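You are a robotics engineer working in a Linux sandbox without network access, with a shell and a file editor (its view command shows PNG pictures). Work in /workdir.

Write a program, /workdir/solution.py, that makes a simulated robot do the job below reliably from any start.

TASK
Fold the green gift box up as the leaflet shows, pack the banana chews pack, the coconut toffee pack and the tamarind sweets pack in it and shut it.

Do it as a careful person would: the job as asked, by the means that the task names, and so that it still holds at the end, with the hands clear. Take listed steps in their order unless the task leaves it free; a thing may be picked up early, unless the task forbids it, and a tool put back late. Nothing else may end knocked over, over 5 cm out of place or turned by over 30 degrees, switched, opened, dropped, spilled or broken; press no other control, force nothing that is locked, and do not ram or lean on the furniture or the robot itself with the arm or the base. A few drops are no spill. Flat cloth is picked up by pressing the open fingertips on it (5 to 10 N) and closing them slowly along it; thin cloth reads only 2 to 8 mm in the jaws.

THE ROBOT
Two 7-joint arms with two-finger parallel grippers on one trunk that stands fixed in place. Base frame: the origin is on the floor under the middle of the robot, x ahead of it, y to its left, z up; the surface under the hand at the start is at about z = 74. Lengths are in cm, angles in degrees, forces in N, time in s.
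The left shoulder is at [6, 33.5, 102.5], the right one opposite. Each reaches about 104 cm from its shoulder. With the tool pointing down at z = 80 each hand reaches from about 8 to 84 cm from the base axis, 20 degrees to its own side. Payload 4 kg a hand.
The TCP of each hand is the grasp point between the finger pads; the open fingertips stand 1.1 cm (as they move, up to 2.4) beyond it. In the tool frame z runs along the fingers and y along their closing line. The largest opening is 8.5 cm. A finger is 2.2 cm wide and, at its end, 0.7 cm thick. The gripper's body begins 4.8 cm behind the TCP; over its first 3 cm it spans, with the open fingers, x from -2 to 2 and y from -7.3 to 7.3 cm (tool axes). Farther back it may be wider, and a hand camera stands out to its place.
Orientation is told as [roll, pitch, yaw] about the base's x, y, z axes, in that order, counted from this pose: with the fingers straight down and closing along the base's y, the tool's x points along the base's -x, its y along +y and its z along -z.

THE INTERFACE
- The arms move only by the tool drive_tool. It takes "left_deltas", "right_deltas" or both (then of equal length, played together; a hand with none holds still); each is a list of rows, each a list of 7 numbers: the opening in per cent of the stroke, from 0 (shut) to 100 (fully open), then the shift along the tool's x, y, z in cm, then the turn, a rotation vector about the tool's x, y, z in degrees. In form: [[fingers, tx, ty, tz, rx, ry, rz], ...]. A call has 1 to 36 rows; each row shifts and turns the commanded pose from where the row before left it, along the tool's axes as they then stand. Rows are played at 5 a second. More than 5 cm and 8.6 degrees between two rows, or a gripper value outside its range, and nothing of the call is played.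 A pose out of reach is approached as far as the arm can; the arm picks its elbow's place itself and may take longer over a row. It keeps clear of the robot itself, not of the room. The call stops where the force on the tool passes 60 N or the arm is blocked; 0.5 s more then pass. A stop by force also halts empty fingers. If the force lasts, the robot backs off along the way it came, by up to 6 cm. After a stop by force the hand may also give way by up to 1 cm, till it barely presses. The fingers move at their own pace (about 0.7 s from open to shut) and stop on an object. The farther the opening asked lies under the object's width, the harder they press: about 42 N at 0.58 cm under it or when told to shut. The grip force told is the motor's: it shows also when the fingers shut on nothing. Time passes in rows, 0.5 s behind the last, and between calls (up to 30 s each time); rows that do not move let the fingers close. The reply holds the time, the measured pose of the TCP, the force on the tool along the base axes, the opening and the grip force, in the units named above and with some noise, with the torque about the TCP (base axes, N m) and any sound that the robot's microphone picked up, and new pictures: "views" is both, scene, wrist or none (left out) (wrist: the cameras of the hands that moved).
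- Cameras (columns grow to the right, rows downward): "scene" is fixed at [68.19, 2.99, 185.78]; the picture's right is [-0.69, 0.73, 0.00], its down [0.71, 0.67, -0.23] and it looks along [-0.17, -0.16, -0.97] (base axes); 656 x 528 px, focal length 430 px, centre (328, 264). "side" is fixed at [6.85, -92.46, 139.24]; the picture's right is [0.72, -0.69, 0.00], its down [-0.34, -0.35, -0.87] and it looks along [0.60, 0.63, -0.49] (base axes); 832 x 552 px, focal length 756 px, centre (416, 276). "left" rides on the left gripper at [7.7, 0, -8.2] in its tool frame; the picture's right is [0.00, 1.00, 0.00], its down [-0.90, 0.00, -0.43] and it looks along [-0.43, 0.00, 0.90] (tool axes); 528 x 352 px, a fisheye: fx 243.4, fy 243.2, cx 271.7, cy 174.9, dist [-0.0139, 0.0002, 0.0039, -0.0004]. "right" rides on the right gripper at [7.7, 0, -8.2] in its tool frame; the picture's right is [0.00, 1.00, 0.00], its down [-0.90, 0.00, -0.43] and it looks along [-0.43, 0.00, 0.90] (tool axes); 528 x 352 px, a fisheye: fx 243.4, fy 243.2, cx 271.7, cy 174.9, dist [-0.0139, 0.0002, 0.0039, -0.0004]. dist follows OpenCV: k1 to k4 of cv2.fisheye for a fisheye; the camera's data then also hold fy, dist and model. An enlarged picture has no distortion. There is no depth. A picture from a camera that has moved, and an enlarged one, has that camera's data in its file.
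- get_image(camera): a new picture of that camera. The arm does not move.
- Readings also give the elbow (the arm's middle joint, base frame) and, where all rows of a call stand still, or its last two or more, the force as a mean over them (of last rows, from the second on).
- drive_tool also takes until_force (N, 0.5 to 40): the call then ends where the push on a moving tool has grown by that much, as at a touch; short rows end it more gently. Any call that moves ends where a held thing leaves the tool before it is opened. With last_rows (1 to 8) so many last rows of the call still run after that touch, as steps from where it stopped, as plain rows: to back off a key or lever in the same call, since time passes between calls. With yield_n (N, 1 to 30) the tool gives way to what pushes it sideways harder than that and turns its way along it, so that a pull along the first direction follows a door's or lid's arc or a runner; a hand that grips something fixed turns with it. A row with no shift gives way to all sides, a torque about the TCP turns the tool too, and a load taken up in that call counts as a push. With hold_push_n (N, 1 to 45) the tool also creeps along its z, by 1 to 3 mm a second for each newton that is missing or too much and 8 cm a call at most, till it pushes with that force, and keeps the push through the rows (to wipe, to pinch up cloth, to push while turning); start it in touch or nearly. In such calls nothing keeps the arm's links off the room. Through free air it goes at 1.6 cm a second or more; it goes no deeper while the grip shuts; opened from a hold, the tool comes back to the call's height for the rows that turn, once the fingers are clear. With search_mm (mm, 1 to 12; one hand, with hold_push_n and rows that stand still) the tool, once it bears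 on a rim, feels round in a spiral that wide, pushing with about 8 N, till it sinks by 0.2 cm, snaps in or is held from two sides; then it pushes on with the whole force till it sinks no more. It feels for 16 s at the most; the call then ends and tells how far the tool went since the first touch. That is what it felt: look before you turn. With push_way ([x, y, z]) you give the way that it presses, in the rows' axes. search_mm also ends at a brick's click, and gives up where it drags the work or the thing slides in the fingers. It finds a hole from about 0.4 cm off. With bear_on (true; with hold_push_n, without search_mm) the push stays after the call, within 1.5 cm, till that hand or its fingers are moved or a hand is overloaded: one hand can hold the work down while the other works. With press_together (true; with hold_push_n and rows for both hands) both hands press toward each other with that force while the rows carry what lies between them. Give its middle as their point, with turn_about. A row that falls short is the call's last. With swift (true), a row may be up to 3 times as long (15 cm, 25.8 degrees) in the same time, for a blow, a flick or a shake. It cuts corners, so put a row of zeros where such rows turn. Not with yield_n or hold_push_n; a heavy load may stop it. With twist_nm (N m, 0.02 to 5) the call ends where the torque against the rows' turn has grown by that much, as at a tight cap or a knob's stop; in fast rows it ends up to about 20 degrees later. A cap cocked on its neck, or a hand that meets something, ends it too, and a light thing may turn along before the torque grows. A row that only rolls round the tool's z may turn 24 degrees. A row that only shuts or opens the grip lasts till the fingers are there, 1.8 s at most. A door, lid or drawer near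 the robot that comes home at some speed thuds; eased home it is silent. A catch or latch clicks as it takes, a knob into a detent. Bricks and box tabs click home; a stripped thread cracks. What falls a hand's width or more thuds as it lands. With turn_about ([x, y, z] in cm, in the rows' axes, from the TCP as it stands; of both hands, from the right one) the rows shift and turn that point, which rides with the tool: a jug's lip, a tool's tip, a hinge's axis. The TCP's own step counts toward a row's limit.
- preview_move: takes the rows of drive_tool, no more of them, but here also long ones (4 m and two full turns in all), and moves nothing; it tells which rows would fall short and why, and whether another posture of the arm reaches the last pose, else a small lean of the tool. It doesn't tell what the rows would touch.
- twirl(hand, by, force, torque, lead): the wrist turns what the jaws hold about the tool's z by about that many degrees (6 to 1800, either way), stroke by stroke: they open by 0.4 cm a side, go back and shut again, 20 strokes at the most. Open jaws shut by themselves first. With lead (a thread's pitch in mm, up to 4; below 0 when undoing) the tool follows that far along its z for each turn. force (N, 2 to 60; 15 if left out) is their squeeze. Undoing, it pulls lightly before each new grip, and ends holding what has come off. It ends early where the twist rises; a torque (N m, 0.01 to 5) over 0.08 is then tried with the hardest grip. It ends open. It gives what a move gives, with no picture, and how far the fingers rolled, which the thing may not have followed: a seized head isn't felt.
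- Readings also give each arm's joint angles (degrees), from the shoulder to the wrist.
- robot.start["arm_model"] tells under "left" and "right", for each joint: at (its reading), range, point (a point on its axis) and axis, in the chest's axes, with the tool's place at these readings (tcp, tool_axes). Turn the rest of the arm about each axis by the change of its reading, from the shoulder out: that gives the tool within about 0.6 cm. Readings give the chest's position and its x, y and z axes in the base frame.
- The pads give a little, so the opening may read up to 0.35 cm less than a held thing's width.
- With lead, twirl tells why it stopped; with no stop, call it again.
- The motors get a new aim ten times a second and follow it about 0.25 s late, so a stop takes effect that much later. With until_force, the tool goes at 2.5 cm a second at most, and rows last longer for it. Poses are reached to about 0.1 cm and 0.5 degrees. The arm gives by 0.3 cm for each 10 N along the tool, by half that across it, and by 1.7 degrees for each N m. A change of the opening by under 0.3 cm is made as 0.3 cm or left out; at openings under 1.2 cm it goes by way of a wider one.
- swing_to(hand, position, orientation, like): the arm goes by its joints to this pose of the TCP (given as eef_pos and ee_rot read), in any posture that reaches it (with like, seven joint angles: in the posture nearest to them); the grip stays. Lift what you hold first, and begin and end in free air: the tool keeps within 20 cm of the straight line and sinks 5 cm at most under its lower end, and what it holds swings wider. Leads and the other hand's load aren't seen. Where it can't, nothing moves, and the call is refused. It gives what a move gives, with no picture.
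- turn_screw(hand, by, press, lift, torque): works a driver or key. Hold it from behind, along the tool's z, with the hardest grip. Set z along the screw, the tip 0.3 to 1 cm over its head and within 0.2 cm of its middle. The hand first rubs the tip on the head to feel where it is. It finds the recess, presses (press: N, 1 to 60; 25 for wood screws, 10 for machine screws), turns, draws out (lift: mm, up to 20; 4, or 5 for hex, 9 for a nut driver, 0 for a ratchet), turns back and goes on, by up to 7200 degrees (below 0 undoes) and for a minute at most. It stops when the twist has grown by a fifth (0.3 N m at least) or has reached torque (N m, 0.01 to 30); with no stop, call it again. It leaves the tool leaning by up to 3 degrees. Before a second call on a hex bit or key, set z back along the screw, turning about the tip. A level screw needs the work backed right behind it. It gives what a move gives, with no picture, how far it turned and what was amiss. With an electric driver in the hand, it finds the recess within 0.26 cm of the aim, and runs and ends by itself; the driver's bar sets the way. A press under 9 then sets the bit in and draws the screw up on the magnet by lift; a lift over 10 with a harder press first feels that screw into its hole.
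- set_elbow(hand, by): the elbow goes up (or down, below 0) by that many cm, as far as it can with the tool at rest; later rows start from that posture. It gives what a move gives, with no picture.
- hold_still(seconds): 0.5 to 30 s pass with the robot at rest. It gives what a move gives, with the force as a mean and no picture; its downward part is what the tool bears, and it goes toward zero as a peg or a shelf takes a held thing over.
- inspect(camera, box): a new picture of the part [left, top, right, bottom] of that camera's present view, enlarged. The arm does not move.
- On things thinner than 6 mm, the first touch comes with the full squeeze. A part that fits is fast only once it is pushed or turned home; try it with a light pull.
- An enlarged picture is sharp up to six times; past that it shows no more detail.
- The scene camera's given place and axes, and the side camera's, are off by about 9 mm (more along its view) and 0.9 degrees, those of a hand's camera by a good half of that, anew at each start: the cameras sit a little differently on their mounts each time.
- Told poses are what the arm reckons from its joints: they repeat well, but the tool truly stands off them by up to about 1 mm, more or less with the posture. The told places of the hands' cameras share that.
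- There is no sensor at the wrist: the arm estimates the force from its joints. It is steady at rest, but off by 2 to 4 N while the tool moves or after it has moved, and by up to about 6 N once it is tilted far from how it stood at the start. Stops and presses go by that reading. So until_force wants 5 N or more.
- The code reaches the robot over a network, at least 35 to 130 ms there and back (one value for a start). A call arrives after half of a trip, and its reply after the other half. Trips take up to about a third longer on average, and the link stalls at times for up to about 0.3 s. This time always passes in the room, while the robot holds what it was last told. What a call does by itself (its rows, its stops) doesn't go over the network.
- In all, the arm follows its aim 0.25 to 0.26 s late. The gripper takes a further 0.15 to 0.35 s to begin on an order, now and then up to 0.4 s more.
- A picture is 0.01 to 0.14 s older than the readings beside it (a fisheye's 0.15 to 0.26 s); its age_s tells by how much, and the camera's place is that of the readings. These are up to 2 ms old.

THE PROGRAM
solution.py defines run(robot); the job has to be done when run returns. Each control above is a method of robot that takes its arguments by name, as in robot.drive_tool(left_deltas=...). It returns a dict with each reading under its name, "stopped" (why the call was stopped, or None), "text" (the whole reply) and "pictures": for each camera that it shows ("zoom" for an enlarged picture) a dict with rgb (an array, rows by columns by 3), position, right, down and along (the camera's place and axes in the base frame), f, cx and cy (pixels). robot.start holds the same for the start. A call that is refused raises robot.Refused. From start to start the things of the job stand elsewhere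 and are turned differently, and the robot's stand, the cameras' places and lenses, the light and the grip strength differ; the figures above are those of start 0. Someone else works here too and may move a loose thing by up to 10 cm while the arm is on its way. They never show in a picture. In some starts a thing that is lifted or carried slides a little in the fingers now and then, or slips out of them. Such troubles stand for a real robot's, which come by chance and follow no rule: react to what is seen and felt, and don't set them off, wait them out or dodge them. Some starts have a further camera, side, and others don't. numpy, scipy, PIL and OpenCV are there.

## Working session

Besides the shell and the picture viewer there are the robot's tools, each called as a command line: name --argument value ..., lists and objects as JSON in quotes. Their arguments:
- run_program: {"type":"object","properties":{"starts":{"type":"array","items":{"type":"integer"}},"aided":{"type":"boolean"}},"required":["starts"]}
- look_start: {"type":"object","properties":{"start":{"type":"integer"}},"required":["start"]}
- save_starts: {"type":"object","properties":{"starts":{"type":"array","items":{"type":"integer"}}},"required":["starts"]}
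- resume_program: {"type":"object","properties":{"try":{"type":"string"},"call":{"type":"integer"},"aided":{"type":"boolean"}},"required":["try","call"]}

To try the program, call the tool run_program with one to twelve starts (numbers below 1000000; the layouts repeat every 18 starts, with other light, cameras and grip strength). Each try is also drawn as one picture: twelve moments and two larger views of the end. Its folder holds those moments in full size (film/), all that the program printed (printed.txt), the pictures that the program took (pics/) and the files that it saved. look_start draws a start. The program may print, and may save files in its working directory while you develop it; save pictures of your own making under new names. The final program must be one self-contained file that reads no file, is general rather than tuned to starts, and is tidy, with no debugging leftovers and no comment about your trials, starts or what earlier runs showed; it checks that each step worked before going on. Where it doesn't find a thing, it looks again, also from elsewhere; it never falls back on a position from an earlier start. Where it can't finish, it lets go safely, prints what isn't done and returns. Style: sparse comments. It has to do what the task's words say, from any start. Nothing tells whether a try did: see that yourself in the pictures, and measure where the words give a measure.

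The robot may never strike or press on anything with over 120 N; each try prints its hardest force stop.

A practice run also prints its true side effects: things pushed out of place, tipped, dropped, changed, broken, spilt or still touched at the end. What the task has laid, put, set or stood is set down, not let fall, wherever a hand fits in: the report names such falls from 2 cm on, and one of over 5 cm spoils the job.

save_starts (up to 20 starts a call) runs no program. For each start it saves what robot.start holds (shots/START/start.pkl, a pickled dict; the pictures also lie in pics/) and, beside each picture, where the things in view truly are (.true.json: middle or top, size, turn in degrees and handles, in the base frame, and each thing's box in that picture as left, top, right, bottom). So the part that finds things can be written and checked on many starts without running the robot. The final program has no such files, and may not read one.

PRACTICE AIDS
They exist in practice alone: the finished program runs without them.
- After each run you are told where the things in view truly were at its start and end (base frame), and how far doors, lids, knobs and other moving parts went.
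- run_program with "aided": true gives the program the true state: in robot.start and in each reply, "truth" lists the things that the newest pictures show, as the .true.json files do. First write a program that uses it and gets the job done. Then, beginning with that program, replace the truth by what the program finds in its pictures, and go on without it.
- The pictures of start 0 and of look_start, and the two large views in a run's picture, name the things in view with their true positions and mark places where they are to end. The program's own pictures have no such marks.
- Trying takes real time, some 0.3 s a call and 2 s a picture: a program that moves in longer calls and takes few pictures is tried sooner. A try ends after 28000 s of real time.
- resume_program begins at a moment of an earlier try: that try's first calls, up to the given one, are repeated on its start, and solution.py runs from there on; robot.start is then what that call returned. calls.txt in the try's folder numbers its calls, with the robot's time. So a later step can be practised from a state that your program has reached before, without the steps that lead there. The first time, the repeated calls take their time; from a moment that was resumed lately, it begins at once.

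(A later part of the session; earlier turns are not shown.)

```bash
cd /workdir; cat dev/see.py; cat dev/plan.py dev/tail.py
```

```text
def mirrored(half):
    return half + [(-u, v) for u, v in half[::-1]]


def blank_panels():
    """name: (parent, point on the crease, axis it folds about, outline when flat)"""
    panels = {
        'base': (None, (0, 0), U, mirrored([(10.83, -6.65), (10.83, 6.65)])),
        'front': ('base', (0, -6.65), -U, mirrored([(10.5, -13.15), (10.5, -6.65)])),
        'back': ('base', (0, 6.65), U, mirrored([(10.5, 6.65), (10.5, 13.15)])),
        'lid': ('back', (0, 13.15), U, mirrored([(9.7, 13.15), (9.7, 26.1)])),
        'tuck': ('lid', (0, 26.1), U, mirrored([(9.2, 26.1), (9.2, 30.5), (7.7, 32)])),
    }
    ear = [(10.5, 6.85), (16.7, 6.85), (16.7, 11.35), (14.2, 12.7), (10.5, 12.95)]
    for s in HAND:
        for name, parent, outline in (
                ('front ear', 'front', [(u, -v) for u, v in ear]),
                ('back ear', 'back', ear),
                ('outer', 'base', [(10.83, -6.8), (17.34, -6.8), (17.34, 6.8), (10.83, 6.8)]),
                ('top', ('outer', s), [(17.34, -6.5), (18, -6.4), (18, 6.4), (17.34, 6.5)]),
                ('inner', ('top', s), [(18, -6.35), (24.4, -6.1), (24.4, 6.1), (18, 6.35)]),
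                ('wing', 'lid', [(9.7, 13.3), (12, 14.2), (14, 16.6), (15.2, 18.8), (15.2, 23.4), (9.7, 25.4)])):
            panels[name, s] = parent, (s * outline[0][0], 0), -s * V, [(s * u, v) for u, v in outline]
    return panels


PANELS = blank_panels()


def faces(place, folds):
    """The panels' corners in the base frame, each list filled up to the same length."""
    frames, corners = {None: (turn(W, place[2]), vec(place[0], place[1], TABLE + CARD / 2))}, []
    for name, (parent, crease, axis, outline) in PANELS.items():
        axes, origin = frames[parent]
        crease, fold = vec(*crease, 0), turn(axis, folds.get(name, 0))
        frames[name] = axes, origin = axes @ fold, origin + axes @ (crease - fold @ crease)
        corners.append(origin + np.array(outline + outline[:7 - len(outline)]) @ axes[:, :2].T)
    return np.array(corners)


def outside(rays, eye, corners):
    """How far each ray passes outside the card's silhouette, in cm; below 0 within it."""
    corners = corners - eye
    normal = np.cross(corners[:, 1] - corners[:, 0], corners[:, 2] - corners[:, 1])
    facing = np.sign(np.sum(normal * corners[:, 0], 1))
    corners = corners - unit(normal)[:, None] * facing[:, None, None] * CARD / 2
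    middle = corners[:, :4].mean(1)
    sides = unit(np.cross(corners[:, 1:], corners[:, :-1])) * facing[:, None, None]
    beyond = (rays @ sides.reshape(-1, 3).T).reshape(len(rays), *sides.shape[:2]).max(2)
    spread = np.arccos(np.sum(unit(corners) * unit(middle)[:, None], 2).min(1))
    beyond = np.maximum(beyond, np.arccos(np.clip(rays @ unit(middle).T, -1, 1)) - spread)
    return (beyond * np.linalg.norm(middle, axis=1)).min(1)


def thinned(points, count):
    return points[np.random.default_rng(0).permutation(len(points))[:count]]


def solid(mask):
    """The mask without thin parts, such as the card's brown cut edges or leaves."""
    return mask & (cv2.blur(mask.astype(np.float32), (9, 9)) > 0.55)


class View:
    """A picture, sorted into card and bare table. `mount` corrects its camera: a shift and a turn."""

    def __init__(self, picture, mount):
        self.lens, self.mount = picture, mount
        self.rgb = picture['rgb'].astype(np.float32) + 4
        red, green, blue = cv2.GaussianBlur(self.rgb, (0, 0), 0.7).transpose(2, 0, 1)
        warm, cool = np.log(red / green), np.log(blue / green)
        self.card = solid((warm < -0.22) & (warm - cool < 0.15) & (green > 25))
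        self.wood = solid((warm > 0.14) & (warm < 0.4) & (warm + cool < 0.08) & (cool > -0.58) & (red > 65))
        self.balance = red - green

    def camera(self, mount=None):
        mount = self.mount if mount is None else mount
        axes = Rot.from_matrix(np.array([self.lens[k] for k in ('right', 'down', 'along')]).T)
        return self.lens['position'] + axes.apply(mount[:3]), (axes * Rot.from_rotvec(mount[3:], degrees=True)).as_matrix()

    def radius(self, angle):
        if self.lens.get('model') != 'fisheye':
            return np.tan(np.minimum(angle, 1.4))
        return angle * np.polyval([*self.lens['dist'][::-1], 1], angle ** 2)

    def scale(self):
        lens = self.lens
        return vec(lens['f'], lens.get('fy', lens['f'])), vec(lens['cx'], lens['cy']) - 0.5

    def rays(self, pixels):
        """Directions in the camera's own axes."""
        focal, centre = self.scale()
        flat, angles = (pixels - centre) / focal, np.linspace(0, 1.4, 1000)
        angle = np.interp(np.linalg.norm(flat, axis=1), self.radius(angles), angles)
        return np.c_[unit(flat) * np.sin(angle)[:, None], np.cos(angle)]

    def pixels(self, points):
        (eye, axes), (focal, centre) = self.camera(), self.scale()
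        local = unit((points - eye) @ axes)
        return centre + focal * unit(local[..., :2]) * self.radius(np.arccos(local[..., 2:]))

    def sample(self, image, points):
        at = self.pixels(points).astype(np.float32)
        return cv2.remap(image.astype(np.float32), at[..., 0], at[..., 1], cv2.INTER_LINEAR)

    def outline(self):
        """Pixels, to a fraction, where card borders on bare table."""
        found = []
        for flip in (1, -1):
            balance, card, wood = (a.T if flip < 0 else a for a in (self.balance, self.card, self.wood))
            row, col = np.nonzero((balance[:, 2:-3] > 0) != (balance[:, 3:-2] > 0))
            clean = card[row, col] & wood[row, col + 5] | wood[row, col] & card[row, col + 5]
            row, col = row[clean], col[clean] + 2
            found.append(np.c_[col + balance[row, col] / (balance[row, col] - balance[row, col + 1]), row][:, ::flip])
        return np.vstack(found)

    def evidence(self, corners, margin):
        """Rays through the outline, the card and the table near the box as it is expected."""
        eye, axes = self.camera()
        groups = []
        for pixels, count in ((self.outline(), 400), (np.argwhere(self.card)[:, ::-1], 150), (np.argwhere(self.wood)[:, ::-1], 300)):
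            rays = self.rays(thinned(pixels, 6 * count))
            groups.append(rays[outside(rays @ axes.T, eye, corners) < margin][:count] if len(rays) else rays)
        return groups

    def misfit(self, evidence, corners, mount=None):
        eye, axes = self.camera(mount)
        off = outside(np.vstack(evidence) @ axes.T, eye, corners)
        edge, card, wood = np.split(off, np.cumsum([len(group) for group in evidence[:2]]))
        return np.r_[edge, np.maximum(card, 0), np.minimum(wood, 0)]


def fit(views, place, folds, loose=(), calibrate=False, margin=4):
    """Adjusts the box's place, the `loose` folds and, if asked, the cameras' mounts to the views."""
    evidence = [view.evidence(faces(place, folds), margin) for view in views]
    mounts = list({id(view.mount): view.mount for view in views}.values()) if calibrate else []

    def unpack(x):
        trial = {id(mount): values for mount, values in zip(mounts, x[3 + len(loose):].reshape(-1, 6))}
        return x[:3], {**folds, **dict(zip(loose, x[3:]))}, trial

    def misfit(x, scale):
        place, folds, trial = unpack(x)
        corners = faces(place, folds)
        off = np.concatenate([v.misfit(e, corners, trial.get(id(v.mount))) for v, e in zip(views, evidence)])
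        return np.r_[np.sign(off) * scale * np.sqrt(np.log1p((off / scale) ** 2)), (x - start) * stiffness]

    x = np.concatenate([place, [folds.get(name, 0) for name in loose], *mounts])
    start = np.r_[x[:3 + len(loose)], np.zeros(6 * len(mounts))]
    stiffness = np.r_[0.05, 0.05, 0.02, np.full(len(loose), 0.04), np.full(6 * len(mounts), 0.4)]
    for scale in (1.0, 0.15):
        x = least_squares(misfit, x, args=(scale,), x_scale='jac', xtol=1e-5, ftol=1e-4, max_nfev=25).x
    place, folds, trial = unpack(x)
    for mount in mounts:
        mount[:] = trial[id(mount)]
    corners = faces(place, folds)
    off = np.concatenate([v.misfit(e, corners)[:len(e[0])] for v, e in zip(views, evidence)])
    return place, folds, np.sum(np.abs(off) < 0.35) / max(len(off), 150)


def likeliest(views, guesses):
    """Of several guesses (place, folds, ...), the one that the views contradict least; in doubt the first."""
    shapes = [faces(*guess[:2]) for guess in guesses]
    evidence = [view.evidence(np.vstack(shapes[::len(shapes) // 20 + 1]), 4) for view in views]
    costs = [sum(np.sum(np.log1p(v.misfit(e, corners) ** 2)) for v, e in zip(views, evidence)) for corners in shapes]
    costs[0] -= 3
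    return guesses[np.argmin(costs)]


def chart(x, y, z):
    return np.stack(np.broadcast_arrays(x[:, None], y[None], z), -1)


GRID = chart(np.arange(10., 111), np.arange(-70., 71), TABLE)


def footprint(place, points):
    """How far points of the table lie outside the flat blank."""
    eye = vec(*place[:2], TABLE + 1000)
    return outside(unit(points.reshape(-1, 3) - eye), eye, faces(place, {})).reshape(points.shape[:-1])


def find_blank(views):
    """The flat blank's place, to a centimetre or two, and the share of it that was seen as card."""
    green = np.clip(sum(view.sample(view.card, GRID) - view.sample(view.wood, GRID) for view in views), -1, 1)
    span, found = np.arange(-36., 37), []
    for yaw in range(-180, 180, 5):
        off = footprint((0, 0, yaw), chart(span, span, TABLE))
        pattern = (np.select([off < 0.01, off < 4], [1, -1]) / np.sum(off < 4)).astype(np.float32)
        score = cv2.filter2D(green, -1, pattern, borderType=cv2.BORDER_CONSTANT)
        found.append((score.max(), *GRID.reshape(-1, 3)[score.argmax(), :2], yaw))
    score, *place = max(found)
    return vec(*place), score


PACKS = {'banana': (10, 5), 'tamarind': (8, 4.6), 'coconut': (9, 4.8)}
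PACK_HEIGHT = 2.2


def label(name, yaw, pitch, margin):
    """A sketch of a pack's top, a border line and rows of text, and the area it covers with a margin."""
    length, width = PACKS[name]
    span = np.arange(-int(5.8 / pitch), int(5.8 / pitch) + 1) * pitch
    u, v, _ = np.moveaxis(chart(span, span, 0) @ turn(W, yaw), -1, 0)
    rim = np.minimum(length / 2 - np.abs(u), width / 2 - np.abs(v))
    ink = 0.6 * np.exp(-((rim - 0.38) / max(0.22, pitch)) ** 2)
    for middle, height, share, weight in ((0.15, 0.12, 0.37, 1), (-0.11, 0.07, 0.38, 0.7), (-0.26, 0.05, 0.08, 0.5)):
        ink += weight * np.exp(-((v / width - middle) / height) ** 4 - (u / length / share) ** 16)
    area = (rim > -margin) / np.sum(rim > -margin)
    ink -= np.sum(ink * area)
    return ink * area / np.sqrt(np.sum(ink ** 2 * area)), area


def match_label(view, name, around, reach, pitch, yaws, height):
    """Places (x, y, yaw) on a grid round a point, and how well the pack's top matches at each."""
    points = chart(*(middle + np.arange(-half - 5.8, half + 5.8, pitch) for middle, half in zip(around, reach)), height)
    light = np.log(view.sample(view.rgb[..., 1], points) + 1) * (-1 if name == 'banana' else 1)
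    card = view.sample(view.card, points)
    clear = 1.001 - view.sample(cv2.dilate(view.card.astype(np.uint8), np.ones((9, 9))), points)
    blur = lambda image, width: cv2.GaussianBlur(image, (0, 0), width / pitch)
    light = light * clear + (1 - clear) * blur(light * clear, 1) / blur(clear, 1)
    strokes = cv2.morphologyEx(light, cv2.MORPH_TOPHAT, cv2.getStructuringElement(cv2.MORPH_ELLIPSE, (int(1.3 / pitch) | 1,) * 2))
    scores = np.array([-cv2.filter2D(card, -1, label(name, yaw, pitch, 0)[1]) for yaw in yaws])
    for image, margin, weight in ((light, -0.1, 0.35), (strokes, 0.3, 0.65)):
        image = blur(image - image.mean(), 0.2)
        for score, yaw in zip(scores, yaws):
            ink, area = label(name, yaw, pitch, margin)
            variance = cv2.filter2D(image ** 2, -1, area) - cv2.filter2D(image, -1, area) ** 2
            score += weight * cv2.filter2D(image, -1, ink) / np.sqrt(np.maximum(variance, 0) + 0.03 ** 2)
    inside = np.all(np.abs(points[..., :2] - around[:2]) < reach, -1)
    return np.dstack([points[..., :2], yaws[scores.argmax(0)]]), scores.max(0) * inside


def pack_colour(view, name, points, pitch):
    """Where the colour suits the pack, and more so where table or card lies all round."""
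    red, green, blue = np.log(cv2.GaussianBlur(view.sample(view.rgb, points), (0, 0), 1.1 / pitch) + 1).transpose(2, 0, 1)
    warm, cool = red - green, blue - green
    suits = {'banana': (cool < -0.42) & (warm > 0) & (green > 4.6),
             'tamarind': (warm > 0.15) & (warm + cool > 0.08),
             'coconut': (warm > 0.1) & (cool > -0.42) & (np.abs(warm + cool) < 0.14)}[name]
    bare = cv2.blur(view.sample(view.wood | view.card, points), (int(15 / pitch),) * 2)
    return suits * np.interp(bare, (0.2, 0.6), (0.5, 1))


def find_pack(views, name, around=(58, 0), reach=(40, 64), floor=0.0, taken=()):
    """How well the pack's printed top was matched, from 0 to 1, and its place (x, y, yaw)."""
    found, height = [(0.0, None)], TABLE + floor + PACK_HEIGHT
    for view in views:
        places, scores = match_label(view, name, around, reach, 0.3, np.arange(0, 360, 10), height)
        scores *= pack_colour(view, name, places * (1, 1, 0) + W * height, 0.3)
        tried = list(taken)
        for _ in range(2):
            for other in tried:
                scores[np.linalg.norm(places[..., :2] - other[:2], axis=-1) < 4] = 0
            place = places.reshape(-1, 3)[scores.argmax()]
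            tried.append(place)
            if scores.max() < 0.25:
                break
            for half, pitch, turns in ((2.7, 0.13, np.r_[-9:10:3, 171:190:3]), (0.4, 0.08, np.arange(-3, 4))):
                close, match = match_label(view, name, place, (half, half), pitch, place[2] + turns, height)
                place = close.reshape(-1, 3)[match.argmax()]
            found.append((match.max(), place))
    return max(found, key=lambda match: match[0])


WORK = vec(50, 11, -90)
BALANCE = vec(0, 7, 0)
SHOULDER = vec(6, 33.5)


def shoulder(s):
    return SHOULDER * (1, -s)


def distance_within(mask):
    return cv2.distanceTransform(np.pad(mask, 1).astype(np.uint8), cv2.DIST_L2, 5)[1:-1, 1:-1]


def cell(points):
    index = np.clip(np.rint(points[..., :2] - GRID[0, 0, :2]).astype(int), 0, np.array(GRID.shape[:2]) - 1)
    return index[..., 0], index[..., 1]


def table_top(views, place, packs, votes):
    """The cells of GRID that so many views show as open table, the blank and the packs counted in."""
    bare = sum(view.sample(view.wood, GRID) > 0.5 for view in views) >= votes
    bare |= footprint(place, GRID) < 1.5
    for pack in packs:
        bare |= np.linalg.norm(GRID[..., :2] - pack[:2], axis=-1) < 5
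    for operation, size in ((cv2.MORPH_CLOSE, 5), (cv2.MORPH_OPEN, 7)):
        bare = cv2.morphologyEx(bare.astype(np.uint8), operation, np.ones((size, size), np.uint8))
    parts = cv2.connectedComponents(bare)[1]
    return parts == parts[cell(place)]


def plan_route(place, table):
    """Places for the flat blank on its way to the working place, clear of what stands on the table."""
    room = distance_within(table | np.roll(table, -5, 0))
    rim = np.array([(u, v, 0) for panel in PANELS.values() for u, v in panel[3]])
    shifts = chart(np.arange(-12., 13), np.arange(-15., 16), 0).reshape(-1, 3)

    def cleared(place):
        cramped = np.maximum(0, 5 - room[cell(place + shifts[:, None] + rim @ turn(W, place[2]).T)])
        return place + shifts[np.argmin(3 * np.sum(cramped ** 2, 1) + shifts ** 2 @ (3, 1, 0))]

    ends = [end + turn(W, end[2]) @ BALANCE for end in (place, cleared(WORK))]
    way = ends[1] - ends[0]
    way[2] = wrap(way[2])
    steps = int(np.ceil(max(abs(way[2]) / 20, np.linalg.norm(way[:2]) / 7, 1)))
    route = [ends[0] + way * t for t in np.arange(steps) / steps]
    return [cleared(stop - turn(W, stop[2]) @ BALANCE) for stop in route] + [cleared(WORK)]


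def needed_room(place, route):
    """For each cell of GRID, the distance to where the blank will slide or the hands work low."""
    swept = np.zeros(GRID.shape[:2], bool)
    for a, b in zip([place] + route, route):
        for t in (0, 0.5, 1):
            swept |= footprint(a + t * vec(*(b - a)[:2], wrap(b[2] - a[2])), GRID) < 1
    u, v, _ = np.moveaxis((GRID - route[-1]) @ turn(W, route[-1][2]), -1, 0)
    swept |= (np.abs(u) < 32) & (np.abs(v) < 3) | (np.abs(u + 11) < 11) & (np.abs(v - 20) < 3)
    swept |= (np.abs(u - 12) < 12) & (np.abs(v + 10) < 3)
    return cv2.distanceTransform((~swept).astype(np.uint8), cv2.DIST_L2, 5)


def pack_corners(name, place):
    half = np.array(PACKS[name]) / 2
    return place + chart(half[0] * vec(-1, 0, 1), half[1] * vec(-1, 1), 0).reshape(-1, 3) @ turn(W, place[2]).T


def parking_place(name, packs, table, room, s):
    """The nearest place within the hand's reach where a pack, laid along x, is out of the way."""
    spots = GRID.reshape(-1, 3) * (1, 1, 0)
    corners = cell(spots[:, None] + pack_corners(name, vec(0, 0, 0)))
    from_shoulder = np.linalg.norm(spots[:, :2] - shoulder(s), axis=1)
    lack = np.maximum(0, 3 - distance_within(table)[corners].min(1)) * 3 + np.maximum(0, 3 - room[corners].min(1))
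    lack += np.maximum(0, from_shoulder - 69) + np.maximum(0, 27 - from_shoulder)
    for other in packs.keys() - {name}:
        apart = np.abs(spots[:, None] - pack_corners(other, packs[other]))[..., :2] - (8, 7)
        lack += np.maximum(0, -apart.max(2).min(1))
    return spots[np.argmin(30 * lack + np.linalg.norm(spots[:, :2] - packs[name][:2], axis=1))]


def run(robot):
    job = Job(robot)
    try:
        job.work()
    except Failed as trouble:
        print(f'Stopped: {trouble}. Not done: {", ".join(job.to_do)}.')
        try:
            job.let_go()
        except Failed as trouble:
            print(f'The hands could not be drawn clear: {trouble}.')
```

```bash
cd /workdir; cat dev/core.py dev/dbg.py; cat dev/final dev/mk; ls runs/071_start124 runs/071_start124/film; tail -32 runs/071_start121/log.txt
```

```text
import re

import cv2
import numpy as np
from scipy.optimize import least_squares
from scipy.spatial.transform import Rotation as Rot

HANDS = ('left', 'right')
HAND = {-1: 'left', 1: 'right'}
DOWN = np.diag([-1., 1., -1.])
U, V, W = np.eye(3)
STROKE = 8.5
TABLE = 74.0
CARD = 0.3


def sind(a):
    return np.sin(np.radians(a))


def cosd(a):
    return np.cos(np.radians(a))


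def vec(*a):
    return np.array(a, float)


def unit(a):
    return a / (np.linalg.norm(a, axis=-1, keepdims=True) + 1e-12)


def turn(axis, deg):
    return Rot.from_rotvec(unit(axis) * np.radians(deg)).as_matrix()


def wrap(a, period=360):
    return (a + period / 2) % period - period / 2


def tilt(deg, toward):
    """The upright, tipped toward a level direction."""
    return W * cosd(deg) + unit(toward) * sind(deg)


def aim(up, cam):
    """Tool axes with the wrist in direction `up` and the camera on side `cam`."""
    z = -unit(up)
    x = unit(cam - z * (cam @ z))
    return np.stack([x, np.cross(z, x), z], 1)


def reach(gap):
    """How far the fingertips stand beyond the TCP at this opening."""
    return np.sqrt(5.75 ** 2 - (gap / 2 - 0.57) ** 2) - 3.3


def between(start, end, steps):
    """Even steps from one (position, axes, opening) to another."""
    spin = Rot.from_matrix(start[1].T @ end[1]).as_rotvec()
    return [(start[0] + (end[0] - start[0]) * t, start[1] @ Rot.from_rotvec(spin * t).as_matrix(),
             start[2] + (end[2] - start[2]) * t) for t in np.arange(1, steps + 1) / steps]


class Failed(Exception):
    pass


class Pose:
    """A place for the fingertips' middle (or the tool point `ref` beside it), with an opening and a pace."""

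    def __init__(self, at, axes, gap=0.0, step=3.0, ref=(0, 0, 0)):
        self.axes, self.gap, self.step = axes, gap, step
        self.tcp = vec(*at) - axes @ (vec(*ref) + W * reach(gap))


class Arms:
    """Plays poses given in the box's frame: u to the right, v toward the lid, w up from the table."""

    def __init__(self, robot):
        self.robot = robot
        self.state, self.clicks = robot.start, 0
        self.set_frame(0, 0, 0)
        self.gap = {h: min(STROKE, self.width(h)) for h in HANDS}
        self.cmd = {h: self.measured(h) for h in HANDS}

    def call(self, name, **args):
        try:
            reply = getattr(self.robot, name)(**args)
        except self.robot.Refused as refusal:
            self.cmd = {hand: self.measured(hand) for hand in HANDS}
            raise Failed(str(refusal))
        self.clicks += len(re.findall('heard:.*click', reply['text']))
        if 'left_eef_pos' in reply:
            self.state = reply
        return reply

    def measured(self, hand):
        axes = Rot.from_euler('xyz', self.state[hand + '_ee_rot'], degrees=True).as_matrix() @ DOWN
        return vec(*self.state[hand + '_eef_pos']), axes

    def set_frame(self, x, y, yaw):
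        self.origin, self.axes = vec(x, y, TABLE), turn(W, yaw)

    def tip(self, hand):
        p, axes = self.measured(hand)
        return self.axes.T @ (p + axes[:, 2] * reach(min(STROKE, self.width(hand))) - self.origin)

    def width(self, hand):
        return self.state[hand + '_gripper_width']

    def force(self, hand):
        return self.axes.T @ vec(*self.state[hand + '_contact_force'])

    def here(self, hand, shift=(0, 0, 0), gap=None, step=3.0):
        """The commanded pose, shifted."""
        p, axes = self.cmd[hand]
        pose = Pose((0, 0, 0), self.axes.T @ axes, self.gap[hand] if gap is None else gap, step)
        pose.tcp = self.axes.T @ (p - self.origin) + shift
        return pose

    def anchor(self, *hands):
        """Rows are relative, so small errors add up: in free air, take the readings' word."""
        for hand in hands:
            p, axes = self.measured(hand)
            self.cmd[hand] = p, between((*self.cmd[hand], 0), (p, axes, 0), 2)[0][1]

    def rows(self, hand, poses):
        track, outward = [(*self.cmd[hand], self.gap[hand])], V if hand == 'left' else -V
        for pose in poses:
            stops = [(self.origin + self.axes @ pose.tcp, self.axes @ pose.axes, pose.gap)]
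            spin = Rot.from_matrix(stops[0][1] @ track[-1][1].T).as_rotvec(degrees=True)
            p, axes, gap = between(track[-1], stops[0], 2)[0]
            if abs(spin[2]) > 120 and axes[:, 0] @ outward > 0:
                # The wrist only has the range to turn its camera round by the inner side.
                stops.insert(0, (p, turn(spin, 180) @ axes, gap))
            for q, to, gap in stops:
                p, axes, _ = track[-1]
                steps = max(np.linalg.norm(q - p) / pose.step, np.degrees(Rot.from_matrix(axes.T @ to).magnitude()) / 8, 1)
                track += between(track[-1], (q, to, gap), int(np.ceil(steps - 1e-6)))
        return track[1:]

    def move(self, plans, may_stop=False, **args):
        """Plays a list of poses for each hand; tells whether it ran to its end."""
        tracks = {h: self.rows(h, poses) for h, poses in plans.items()}
        length = max(map(len, tracks.values()))
        tracks = {h: track + track[-1:] * (length - len(track)) for h, track in tracks.items()}
        while any(tracks.values()):
            deltas = {}
            for hand, track in tracks.items():
                p, axes = self.cmd[hand]
                deltas[hand + '_deltas'] = rows = []
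                for q, to, gap in track[:36]:
                    spin = Rot.from_matrix(axes.T @ to).as_rotvec(degrees=True)
                    rows.append([float(x) for x in (np.clip(gap / STROKE * 100, 0, 100), *axes.T @ (q - p), *spin)])
                    p, axes, self.gap[hand] = q, to, gap
                self.cmd[hand] = p, axes
            reply = self.call('drive_tool', **deltas, **args)
            parted = re.search(r'stopped in row (\d+).*left the tool', reply['text'])
            if parted:
                # Fingers coming off the card end the call too: take up both hands' aims again.
                tracks = {h: track[int(parted[1]) - 1:] for h, track in tracks.items()}
                length = max(map(len, tracks.values()))
                for hand in HANDS:
                    track = tracks.get(hand) or [(*self.cmd[hand], self.gap[hand])] * length
                    self.cmd[hand] = self.measured(hand)
                    tracks[hand] = between((*self.cmd[hand], track[0][2]), track[0], 3) + track[1:]
                continue
            short = [h for h in HANDS if reply['stopped'] or h + ' hand out of reach' in reply['text']]
            for hand in short:
                self.cmd[hand] = self.measured(hand)
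            if short and not may_stop:
                raise Failed(reply['stopped'] or f'the {short[0]} hand fell short')
            if short:
                return False
            tracks = {h: track[36:] for h, track in tracks.items()}
        return True

    def go(self, hand, *poses, **args):
        return self.move({hand: poses}, **args)

    def both(self, poses, **args):
        """Moves both hands at once; `poses` is told the side, -1 or 1."""
        return self.move({hand: poses(s) for s, hand in HAND.items()}, **args)

    def wait(self, seconds):
        self.call('hold_still', seconds=seconds)

    def swing(self, hand, position, axes, like):
        angles = Rot.from_matrix(axes @ DOWN).as_euler('xyz', degrees=True)
        self.call('swing_to', hand=hand, position=[float(x) for x in position],
                  orientation=[float(x) for x in angles], like=list(like))
        self.cmd[hand] = vec(*position), axes


# ---------------------------------------------------------------- dev only
import pickle, os, sys, time, traceback
LOG = open('log.txt', 'w')
RESUME = None; MOCK = False; ONLY_LAYOUT = False
np.set_printoptions(precision=1, suppress=True, linewidth=200)
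def log(*a):
    print(*a, file=LOG); LOG.flush()
def f1(v, n=1): return '[' + ' '.join(f'{x:.{n}f}' for x in v) + ']'
KEY = {'front wall': 'front', 'back wall': 'back', 'lid': 'lid', 'tuck flap': 'tuck'}; SHORT = dict(front='FW', back='BW', lid='LID', tuck='TK')
for s_, S_ in ((-1, 'left'), (1, 'right')):
    for n_, k_, N_ in (('front ear', 'front ear', 'FE'), ('back ear', 'back ear', 'BE'), ('outer wall', 'outer', 'O'), ('wall top', 'top', 'T'), ('inner wall', 'inner', 'I'), ('lid wing', 'wing', 'W')):
        KEY[S_ + ' ' + n_] = k_, s_; SHORT[k_, s_] = S_[0].upper() + N_
def packed(o, f):
    o = dict(o); o['pictures'] = {k: dict(c, rgb=f(c['rgb'])) for k, c in o.get('pictures', {}).items()}; return o
png = lambda x: cv2.imencode('.png', x, [cv2.IMWRITE_PNG_COMPRESSION, 1])[1]
class Replay:
    def __init__(s, robot):
        s.robot, s.Refused, s.old, s.k, s.rec = robot, robot.Refused, [], 0, open('replies.pkl', 'wb')
        if RESUME and robot.start['time'] > 0.5:
            f = open(f'/workdir/runs/{RESUME[0]}/replies.pkl', 'rb'); s.old = [pickle.load(f) for _ in range(RESUME[1] + 1)]
        s.start = s.next('start', lambda: robot.start)
    def next(s, name, get):
        if s.k < len(s.old):
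            was, o = s.old[s.k]; assert was == name, (s.k, was, name)
            pickle.dump((name, o), s.rec); o = packed(o, lambda x: cv2.imdecode(x, 1))
            if s.k == len(s.old) - 1: LOG.seek(0); LOG.truncate(); log('resumed', s.k, o.get('time'), s.robot.start['time'])
        else:
            o = get(); pickle.dump((name, packed(o, png)), s.rec)
        s.rec.flush(); s.k += 1; return o
    def __getattr__(s, name): return lambda **kw: s.next(name, lambda: getattr(s.robot, name)(**kw))
class Dev(Job):
    def __init__(s, robot):
        if not MOCK: robot = Replay(robot)
        s.n = 0; s.T = {}; s.last = {}; Job.__init__(s, robot); s.take(s.state); s.looks = open('looks.pkl', 'wb')
    def take(s, o):
        for t in o.get('truth', []): t['t'] = s.n; s.T[t['name'].replace('green gift box ', '')] = t
    def call(s, name, **kw):
        s.n += 1; o = Job.call(s, name, **kw); s.take(o)
        for l in o['text'].split('\n'):
            if any(k in l for k in ('sound', 'heard', 'click', 'short', 'stopped', 'reach')): log(f'   #{s.n}>>', l[:170])
        return o
    def true_place(s):
        t = s.T['green gift box']; c = np.array(t['centre']); a = t['yaw']; num = den = 0
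        for n, (pu, pv) in {'left outer wall': (-10.83, 0), 'right outer wall': (10.83, 0), 'front wall': (0, -6.65), 'back wall': (0, 6.65)}.items():
            if n in s.T and s.T[n]['t'] == t['t']:
                d = np.array(s.T[n]['pivot']) - c; e = wrap(np.degrees(np.arctan2(d[1], d[0]) - np.arctan2(pv, pu)) - a)
                num += e * (pu * pu + pv * pv); den += pu * pu + pv * pv
        return vec(c[0], c[1], a + num / (den + 150))
    def true_folds(s, age=0): return {KEY[n]: t['now'] for n, t in s.T.items() if n in KEY and t['t'] >= s.n - age}
    def box_error(s):
        if 'green gift box' not in s.T or s.place is None: return ''
        e = s.true_place() - s.place; t = s.T['green gift box']
        return 'box' + f1([*(turn(W, -s.place[2]) @ e)[:2], wrap(e[2])]) + (f" tilt{t['tilt']}" if t['tilt'] else '')
    def show(s, tag, hs=HANDS, j=False):
        if MOCK: return s.robot.report(s, tag)
        now = s.true_folds(); an = ' '.join(f'{SHORT[k]}{a:.0f}' for k, a in now.items() if abs(a - s.last.get(k, 0)) > 2.5); s.last.update({k: a for k, a in now.items() if abs(a - s.last.get(k, 0)) > 2.5})
        log(f"#{s.n} {tag}:", *[f"{h[0]}{f1(s.tip(h))} F{f1(s.force(h), 0)}" + (f" g{s.width(h):.2f}" if s.width(h) > 0.05 else '') + (f1(s.state[h + '_joint angles'], 0) if j else '') for h in ([hs] if isinstance(hs, str) else hs)], s.box_error(), an)
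    def seen(s, views, loose, q, place=None, folds=None):
        true = s.true_folds(3); keep = s.place; s.place = keep if place is None else place; folds = s.folds if folds is None else folds
        pickle.dump(dict(n=s.n, views=[(dict(v.lens, rgb=png(v.lens['rgb'])), v.mount.copy()) for v in views], place=s.place, folds=dict(folds), before=dict(s.folds), loose=loose, true=true, true_place=s.true_place() if s.T else None), s.looks); s.looks.flush()
        log(f'#{s.n} LOOK t{s.state["time"]:.0f} {f1(s.place)} q{q:.2f}', s.box_error(), *[f'{SHORT[k]}{folds[k]:.0f}' + (f'/{true[k]:.0f}' if k in true else '') for k in loose]); s.place = keep
    def fold(s, what, *a, **k):
        log(f'#{s.n} STEP', what); Job.fold(s, what, *a, **k)
    def found(s, name, match, place):
        t = next((t for n, t in s.T.items() if n.startswith(name)), None)
        log(f'#{s.n} {name} {match:.2f}', f1(place) if match else '', 'err' + f1([*(place[:2] - t['centre'][:2]), wrap(place[2] - t['yaw'], 180)]) if t and match else '')
    def planned(s, table, route, room):
        log('route', *map(lambda p: f1(p, 0), route))
        im = np.dstack([table * 120, (room < 0.5) * 120, table * 0]).astype(np.uint8)
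        for n, p in s.packs.items(): im[cell(pack_corners(n, p))] = 255
        cv2.imwrite('plan.png', cv2.resize(im[::-1, ::-1], None, fx=3, fy=3, interpolation=0))


def run(robot):
    job = Dev(robot)
    try: job.work()
    except Exception:
        log(traceback.format_exc()[-700:]); job.show('FAILED', j=True); job.close_up(); job.let_go()
#!/bin/bash
# the clean build
cd /workdir; { cat dev/head.py dev/core.py dev/see.py dev/plan.py dev/job.py | grep -v '#D$' | sed 's/except Failed as trouble:/except Failed:/'; cat dev/tail.py; } > solution.py
python3 -m py_compile solution.py; python3 -m pyflakes solution.py 2>/dev/null; grep -nE "log\(|show\(|seen\(|self\.found\(|truth|#D" solution.py; wc solution.py
#!/bin/bash
# dev/mk ['python lines to append']
cd /workdir; cat dev/core.py dev/see.py dev/plan.py dev/job.py dev/dbg.py > solution.py; echo "$1" >> solution.py; python3 -m py_compile solution.py
runs/071_start124:
calls.txt
film
film.png
log.txt
looks.pkl
pics
plan.png
printed.txt
replies.pkl
solution.py

runs/071_start124/film:
00_0s.png
01_44s.png
02_73s.png
03_101s.png
04_130s.png
05_189s.png
06_265s.png
07_341s.png
08_436s.png
09_539s.png
10_716s.png
11_884s.png
#316 LOOK t825 [54.2 13.1 -90.1] q0.87 box[0.1 -0.0 -0.1] LID-28
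#316 coconut 0.76 [54.6 7.1 -2.0] err[-0.0 0.1 -1.0]
   in box [ 6.   0.4 88.1]
#318 tamarind 0.84 [43.0 -30.5 194.0] err[-0.0 0.0 1.0]
#321 gripped: r[-0.1 -0.0 1.2] F[-0 -0 0] g4.09 box[0.1 -0.0 -0.0] TK77
#324 tamarind 0.84 [51.5 -29.8 194.0] err[-0.1 0.2 1.0]
#326 tamarind 0.81 [51.7 -29.8 194.0] err[0.1 0.2 1.0]
#329 gripped: r[0.1 0.0 1.3] F[0 -1 -1] g4.61 box[0.1 -0.0 -0.1] 
#334 LOOK t856 [54.2 13.1 -90.1] q0.82 box[0.1 -0.0 -0.0] LID-28
#337 tamarind 0.72 [54.5 13.3 180.0] err[0.1 0.2 0.0]
#338 down: r[0.0 0.5 1.6] F[1 -0 1] g4.61 box[0.1 -0.0 -0.1] 
#346 LOOK t873 [54.2 13.1 -90.1] q0.89 box[0.1 -0.0 -0.1] LID-28
#346 tamarind 0.82 [54.8 13.3 180.0] err[0.1 0.1 0.0]
   in box [ -0.3   0.5 270.1]
#352 LOOK t879 [54.2 13.1 -90.1] q0.89 box[0.1 -0.0 -0.1] LID-28
#352 banana 0.67 [54.8 19.5 1.0] err[0.1 0.0 1.0]
   in box [-6.4  0.6 91.1]
#358 LOOK t886 [54.2 13.1 -90.2] q0.91 box[0.1 -0.0 0.0] LID-28
#358 coconut 0.76 [54.6 7.0 -2.0] err[0.0 0.1 -1.0]
   in box [ 6.1  0.4 88.2]
#358 STEP stand the lid up
#366 LOOK t907 [54.0 13.0 -90.3] q0.89 box[0.1 -0.1 -0.5] LID-5/-7
#367 STEP shut the lid
   #369>> stopped in row 32 (left hand): the held thing left the tool; the commanded pose is now the measured one
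#370 low: l[0.0 -3.3 8.3] F[-0 1 3] g4.97[3 30 -21 121 22 7 53] box[0.1 0.0 -0.5] LID72 TK116
#371 shut: l[0.1 -4.5 7.3] F[-0 3 15] g7.16 box[0.2 -1.5 -0.6] LID76 TK102
   #373>> stopped in row 4 (left hand): the held thing left the tool; the commanded pose is now the measured one
#378 LOOK t950 [52.4 12.9 -90.7] q1.00 box[0.1 -0.0 -0.2] LID78 TK92
NOT DONE shut the lid
#379 low: l[0.0 -6.2 13.9] F[-1 1 2] g5.00[12 30 -21 98 13 55 53] box[0.1 -0.0 -0.3] 
#380 shut: l[-0.1 -4.9 6.6] F[-1 1 2] g6.71 box[0.1 -0.0 -0.3] LID91 TK89
#386 LOOK t983 [52.4 12.9 -90.8] q1.00 box[0.1 -0.0 -0.1] LID107 TK90
```

```bash
cd /workdir; cat tmp/rp.py; grep -n "" runs/071_start124/calls.txt | tail -14 | cut -c1-200; cat runs/071_start124/printed.txt | tail -40 | cut -c1-250; for s in 120 121 122 123 124 126 127 128 129 130 131; do echo == $s; grep -E " low:| shut:|in box" runs/071_start$s/log.txt | tail -5 | cut -c1-130; tail -1 runs/071_start$s/log.txt; done
```

```text
import pickle, cv2, numpy as np
def replies(run):
    f=open(f'/workdir/runs/{run}/replies.pkl','rb'); out=[]
    while 1:
        try: out.append(pickle.load(f))
        except EOFError: return out
def pic(o):
    k,c=next(iter(o['pictures'].items())); return k,dict(c,rgb=cv2.imdecode(c['rgb'],1))
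def looks(run):
    f=open(f'/workdir/runs/{run}/looks.pkl','rb'); out=[]
    while 1:
        try: out.append(pickle.load(f))
        except EOFError: return out
def mont(ims,w=528,nc=3,path='/workdir/tmp/m.png'):
    h=int(w*0.7); L=[]
    for t,i in ims:
        s=min(w/i.shape[1],h/i.shape[0]); i=cv2.resize(i[...,::-1],None,fx=s,fy=s,interpolation=cv2.INTER_AREA)
        o=np.zeros((h,w,3),np.uint8); o[:i.shape[0],:i.shape[1]]=i[:h,:w]; cv2.putText(o,t,(4,14),0,0.5,(0,255,255)); L.append(o)
    nc=min(nc,len(L))
    while len(L)%nc: L.append(np.zeros_like(L[0]))
    cv2.imwrite(path,np.vstack([np.hstack(L[i:i+nc]) for i in range(0,len(L),nc)]))
if __name__=='__main__':
    import sys; ims=[]
    for a in sys.argv[1:]:
        run,ns=a.split(':'); R=replies(run)
        for n in ns.split(','): k,c=pic(R[int(n)][1]); ims.append((f'{run} {n} {k}',c['rgb']))
    mont(ims)
338:338 842.7 s inspect
339:339 842.8 s get_image
340:340 842.9 s get_image
341:341 845.9 s drive_tool
342:342 849.9 s drive_tool
343:343 857.1 s drive_tool
344:344 861.0 s drive_tool
345:345 876.6 s hold_still
346:346 877.8 s drive_tool
347:347 880.3 s drive_tool
348:348 883.4 s drive_tool
349:349 883.5 s inspect
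350:350 883.6 s get_image
351:351 883.7 s get_image
== 120
   in box [-6.6  0.6 89.6]
   in box [-6.4  0.6 89.6]
   in box [ 6.2  0.5 88.8]
#405 low: l[0.0 -3.2 8.4] F[-0 3 1] g4.91[7 30 -17 120 8 7 66] box[0.0 -0.0 -0.3] LID71 TK117
#406 shut: l[-0.0 -4.9 6.7] F[-0 3 5] g6.92 box[-0.1 -0.1 -0.3] LID91 TK89 FW89
#412 LOOK t960 [53.8 11.9 -90.6] q1.00 box[0.1 0.0 -0.3] LID103 TK90
== 121
   in box [ 6.1  0.4 88.2]
#370 low: l[0.0 -3.3 8.3] F[-0 1 3] g4.97[3 30 -21 121 22 7 53] box[0.1 0.0 -0.5] LID72 TK116
#371 shut: l[0.1 -4.5 7.3] F[-0 3 15] g7.16 box[0.2 -1.5 -0.6] LID76 TK102
#379 low: l[0.0 -6.2 13.9] F[-1 1 2] g5.00[12 30 -21 98 13 55 53] box[0.1 -0.0 -0.3] 
#380 shut: l[-0.1 -4.9 6.6] F[-1 1 2] g6.71 box[0.1 -0.0 -0.3] LID91 TK89
#386 LOOK t983 [52.4 12.9 -90.8] q1.00 box[0.1 -0.0 -0.1] LID107 TK90
== 122
   in box [ 0.1  0.5 89.7]
   in box [ -6.4   0.4 269.7]
   in box [  6.4   0.5 268.8]
#351 low: l[-0.0 -3.2 8.4] F[-1 2 4] g5.06[6 30 -18 122 14 6 59] box[-0.1 -0.0 0.0] LID71 TK116
#352 shut: l[-0.0 -4.9 6.6] F[-1 1 4] g6.88 box[-0.1 -0.1 -0.1] LID91 TK89
#358 LOOK t888 [53.2 12.6 -89.5] q1.00 box[0.1 0.0 -0.4] LID92 TK90
== 123
   in box [-0.   0.4 89.7]
   in box [ -6.5   0.5 269.7]
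   in box [  6.5   0.4 268.7]
#341 low: l[-0.2 -3.2 8.3] F[-0 2 2] g5.04[148 -61 99 122 90 52 -1] box[-0.0 0.2 -0.3] BW91 LID72 TK114
#342 shut: l[-0.2 -4.9 6.6] F[-2 1 4] g6.84 box[-0.1 -0.0 -0.2] FW89 LID91 TK89
#348 LOOK t903 [54.2 13.0 -91.8] q1.00 box[0.0 0.1 -0.3] LID103 TK90
== 124
   in box [-0.1  0.5 90.2]
   in box [-6.5  0.4 90.2]
   in box [ 6.3  0.8 88.2]
#343 low: l[-0.1 -3.2 8.3] F[-0 0 4] g5.05[11 30 -16 120 16 7 53] box[-0.0 0.2 -0.0] LID73 TK111
#344 shut: l[0.1 -4.7 7.2] F[-2 4 13] g7.33 box[0.0 -1.8 -0.8] LID76 TK101
#351 LOOK t883 [52.1 10.9 -89.7] q0.99 box[0.1 -0.0 -0.2] LID99 TK90
== 126
   in box [ -6.6   0.7 269.9]
   in box [ -6.2   0.5 267.9]
   in box [  6.4   0.4 268.9]
#414 low: l[-0.1 -3.2 8.4] F[-0 0 5] g5.07[16 30 -12 119 14 7 52] box[0.0 0.0 -0.5] LID71 TK114
#415 shut: l[-0.1 -5.0 6.6] F[-3 -2 5] g6.81 box[-0.0 -0.2 0.2] LID91 TK89
#421 LOOK t1007 [53.5 8.8 -88.3] q1.00 box[0.0 -0.1 0.0] LID105 TK90
== 127
   in box [ 0.1  0.6 91.4]
   in box [-6.2  0.5 89.5]
   in box [ 6.5  0.5 88.5]
#330 low: l[-0.2 -3.1 8.3] F[2 2 2] g4.99[150 -58 102 121 88 48 1] box[-0.0 0.0 0.0] BW91 LID71 TK117
#331 shut: l[-0.2 -4.9 6.6] F[0 -0 4] g6.86 box[-0.1 -0.1 0.3] FW89 LID91 TK89
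#337 LOOK t854 [54.6 12.3 -92.3] q1.00 box[-0.0 0.1 0.2] LID107 TK90
== 128
   in box [ -0.1   0.4 270.5]
   in box [ -6.4   0.4 270.4]
   in box [  6.2   0.5 268.5]
#376 low: l[-0.0 -3.2 8.4] F[0 -1 2] g5.08[9 30 -17 122 15 6 56] box[-0.0 -0.2 0.4] LID70 TK117
#377 shut: l[0.0 -4.9 6.6] F[2 1 4] g6.85 box[-0.1 -0.3 0.6] LID91 TK89
#383 LOOK t907 [53.1 11.3 -90.3] q1.00 box[0.1 -0.2 0.2] LID96 TK90
== 129
   in box [-0.   0.7 90. ]
   in box [-6.1  0.5 89.9]
   in box [ 6.1  0.5 88. ]
#366 low: l[-0.2 -3.3 8.4] F[3 2 4] g5.05[8 31 -20 119 23 8 48] box[0.1 0.2 0.1] LID72 TK112
#367 shut: l[-0.2 -5.0 6.6] F[3 1 5] g6.93 box[-0.1 -0.1 0.1] LID91 TK89
#373 LOOK t904 [54.0 10.2 -91.0] q1.00 box[0.1 -0.1 -0.0] LID102 TK90
== 130
   in box [ -0.1   0.3 271.6]
   in box [ -6.3   0.7 270.6]
   in box [ 6.2  0.4 88.6]
#358 low: l[0.0 -3.2 8.4] F[0 1 3] g4.92[5 30 -20 121 22 7 51] box[0.1 0.2 -0.3] LID71 TK115
#359 shut: l[0.0 -4.9 6.6] F[-1 0 2] g6.88 box[-0.0 0.0 -0.2] FW89 LID91 TK89
#365 LOOK t906 [53.1 12.1 -90.8] q1.00 box[0.1 0.2 -0.2] LID104 TK90
== 131
   in box [ 0.   0.5 89.8]
   in box [-6.3  0.3 89.9]
   in box [ 6.3  0.4 88.8]
#343 low: l[-0.1 -3.3 8.4] F[-2 -1 5] g5.12[6 30 -19 120 7 8 68] box[0.0 0.0 0.2] LID71 TK113
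#344 shut: l[0.0 -4.9 6.7] F[-1 -2 5] g6.85 box[0.0 -0.2 0.4] LID91 TK89
#350 LOOK t881 [54.1 11.5 -92.0] q1.00 box[0.0 -0.1 -0.1] LID92 TK90
```

View /workdir/runs/071_start124/film.png

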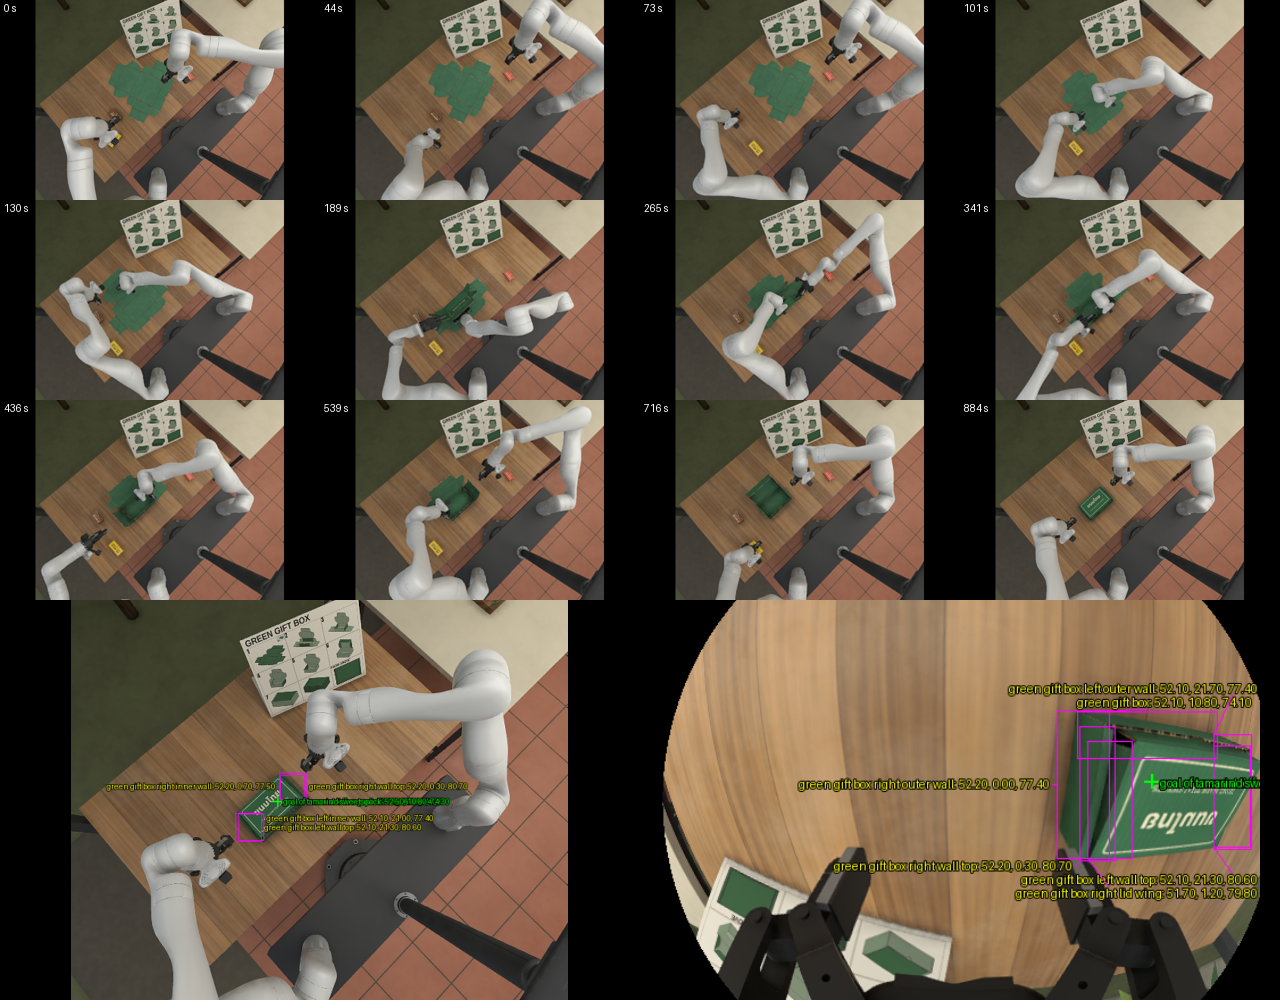

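```bash
cd /workdir; python3 tmp/rp.py 071_start124:349,350,351 071_start121:376,377,378 071_start122:356,357,358
```

```text
(no output)
```

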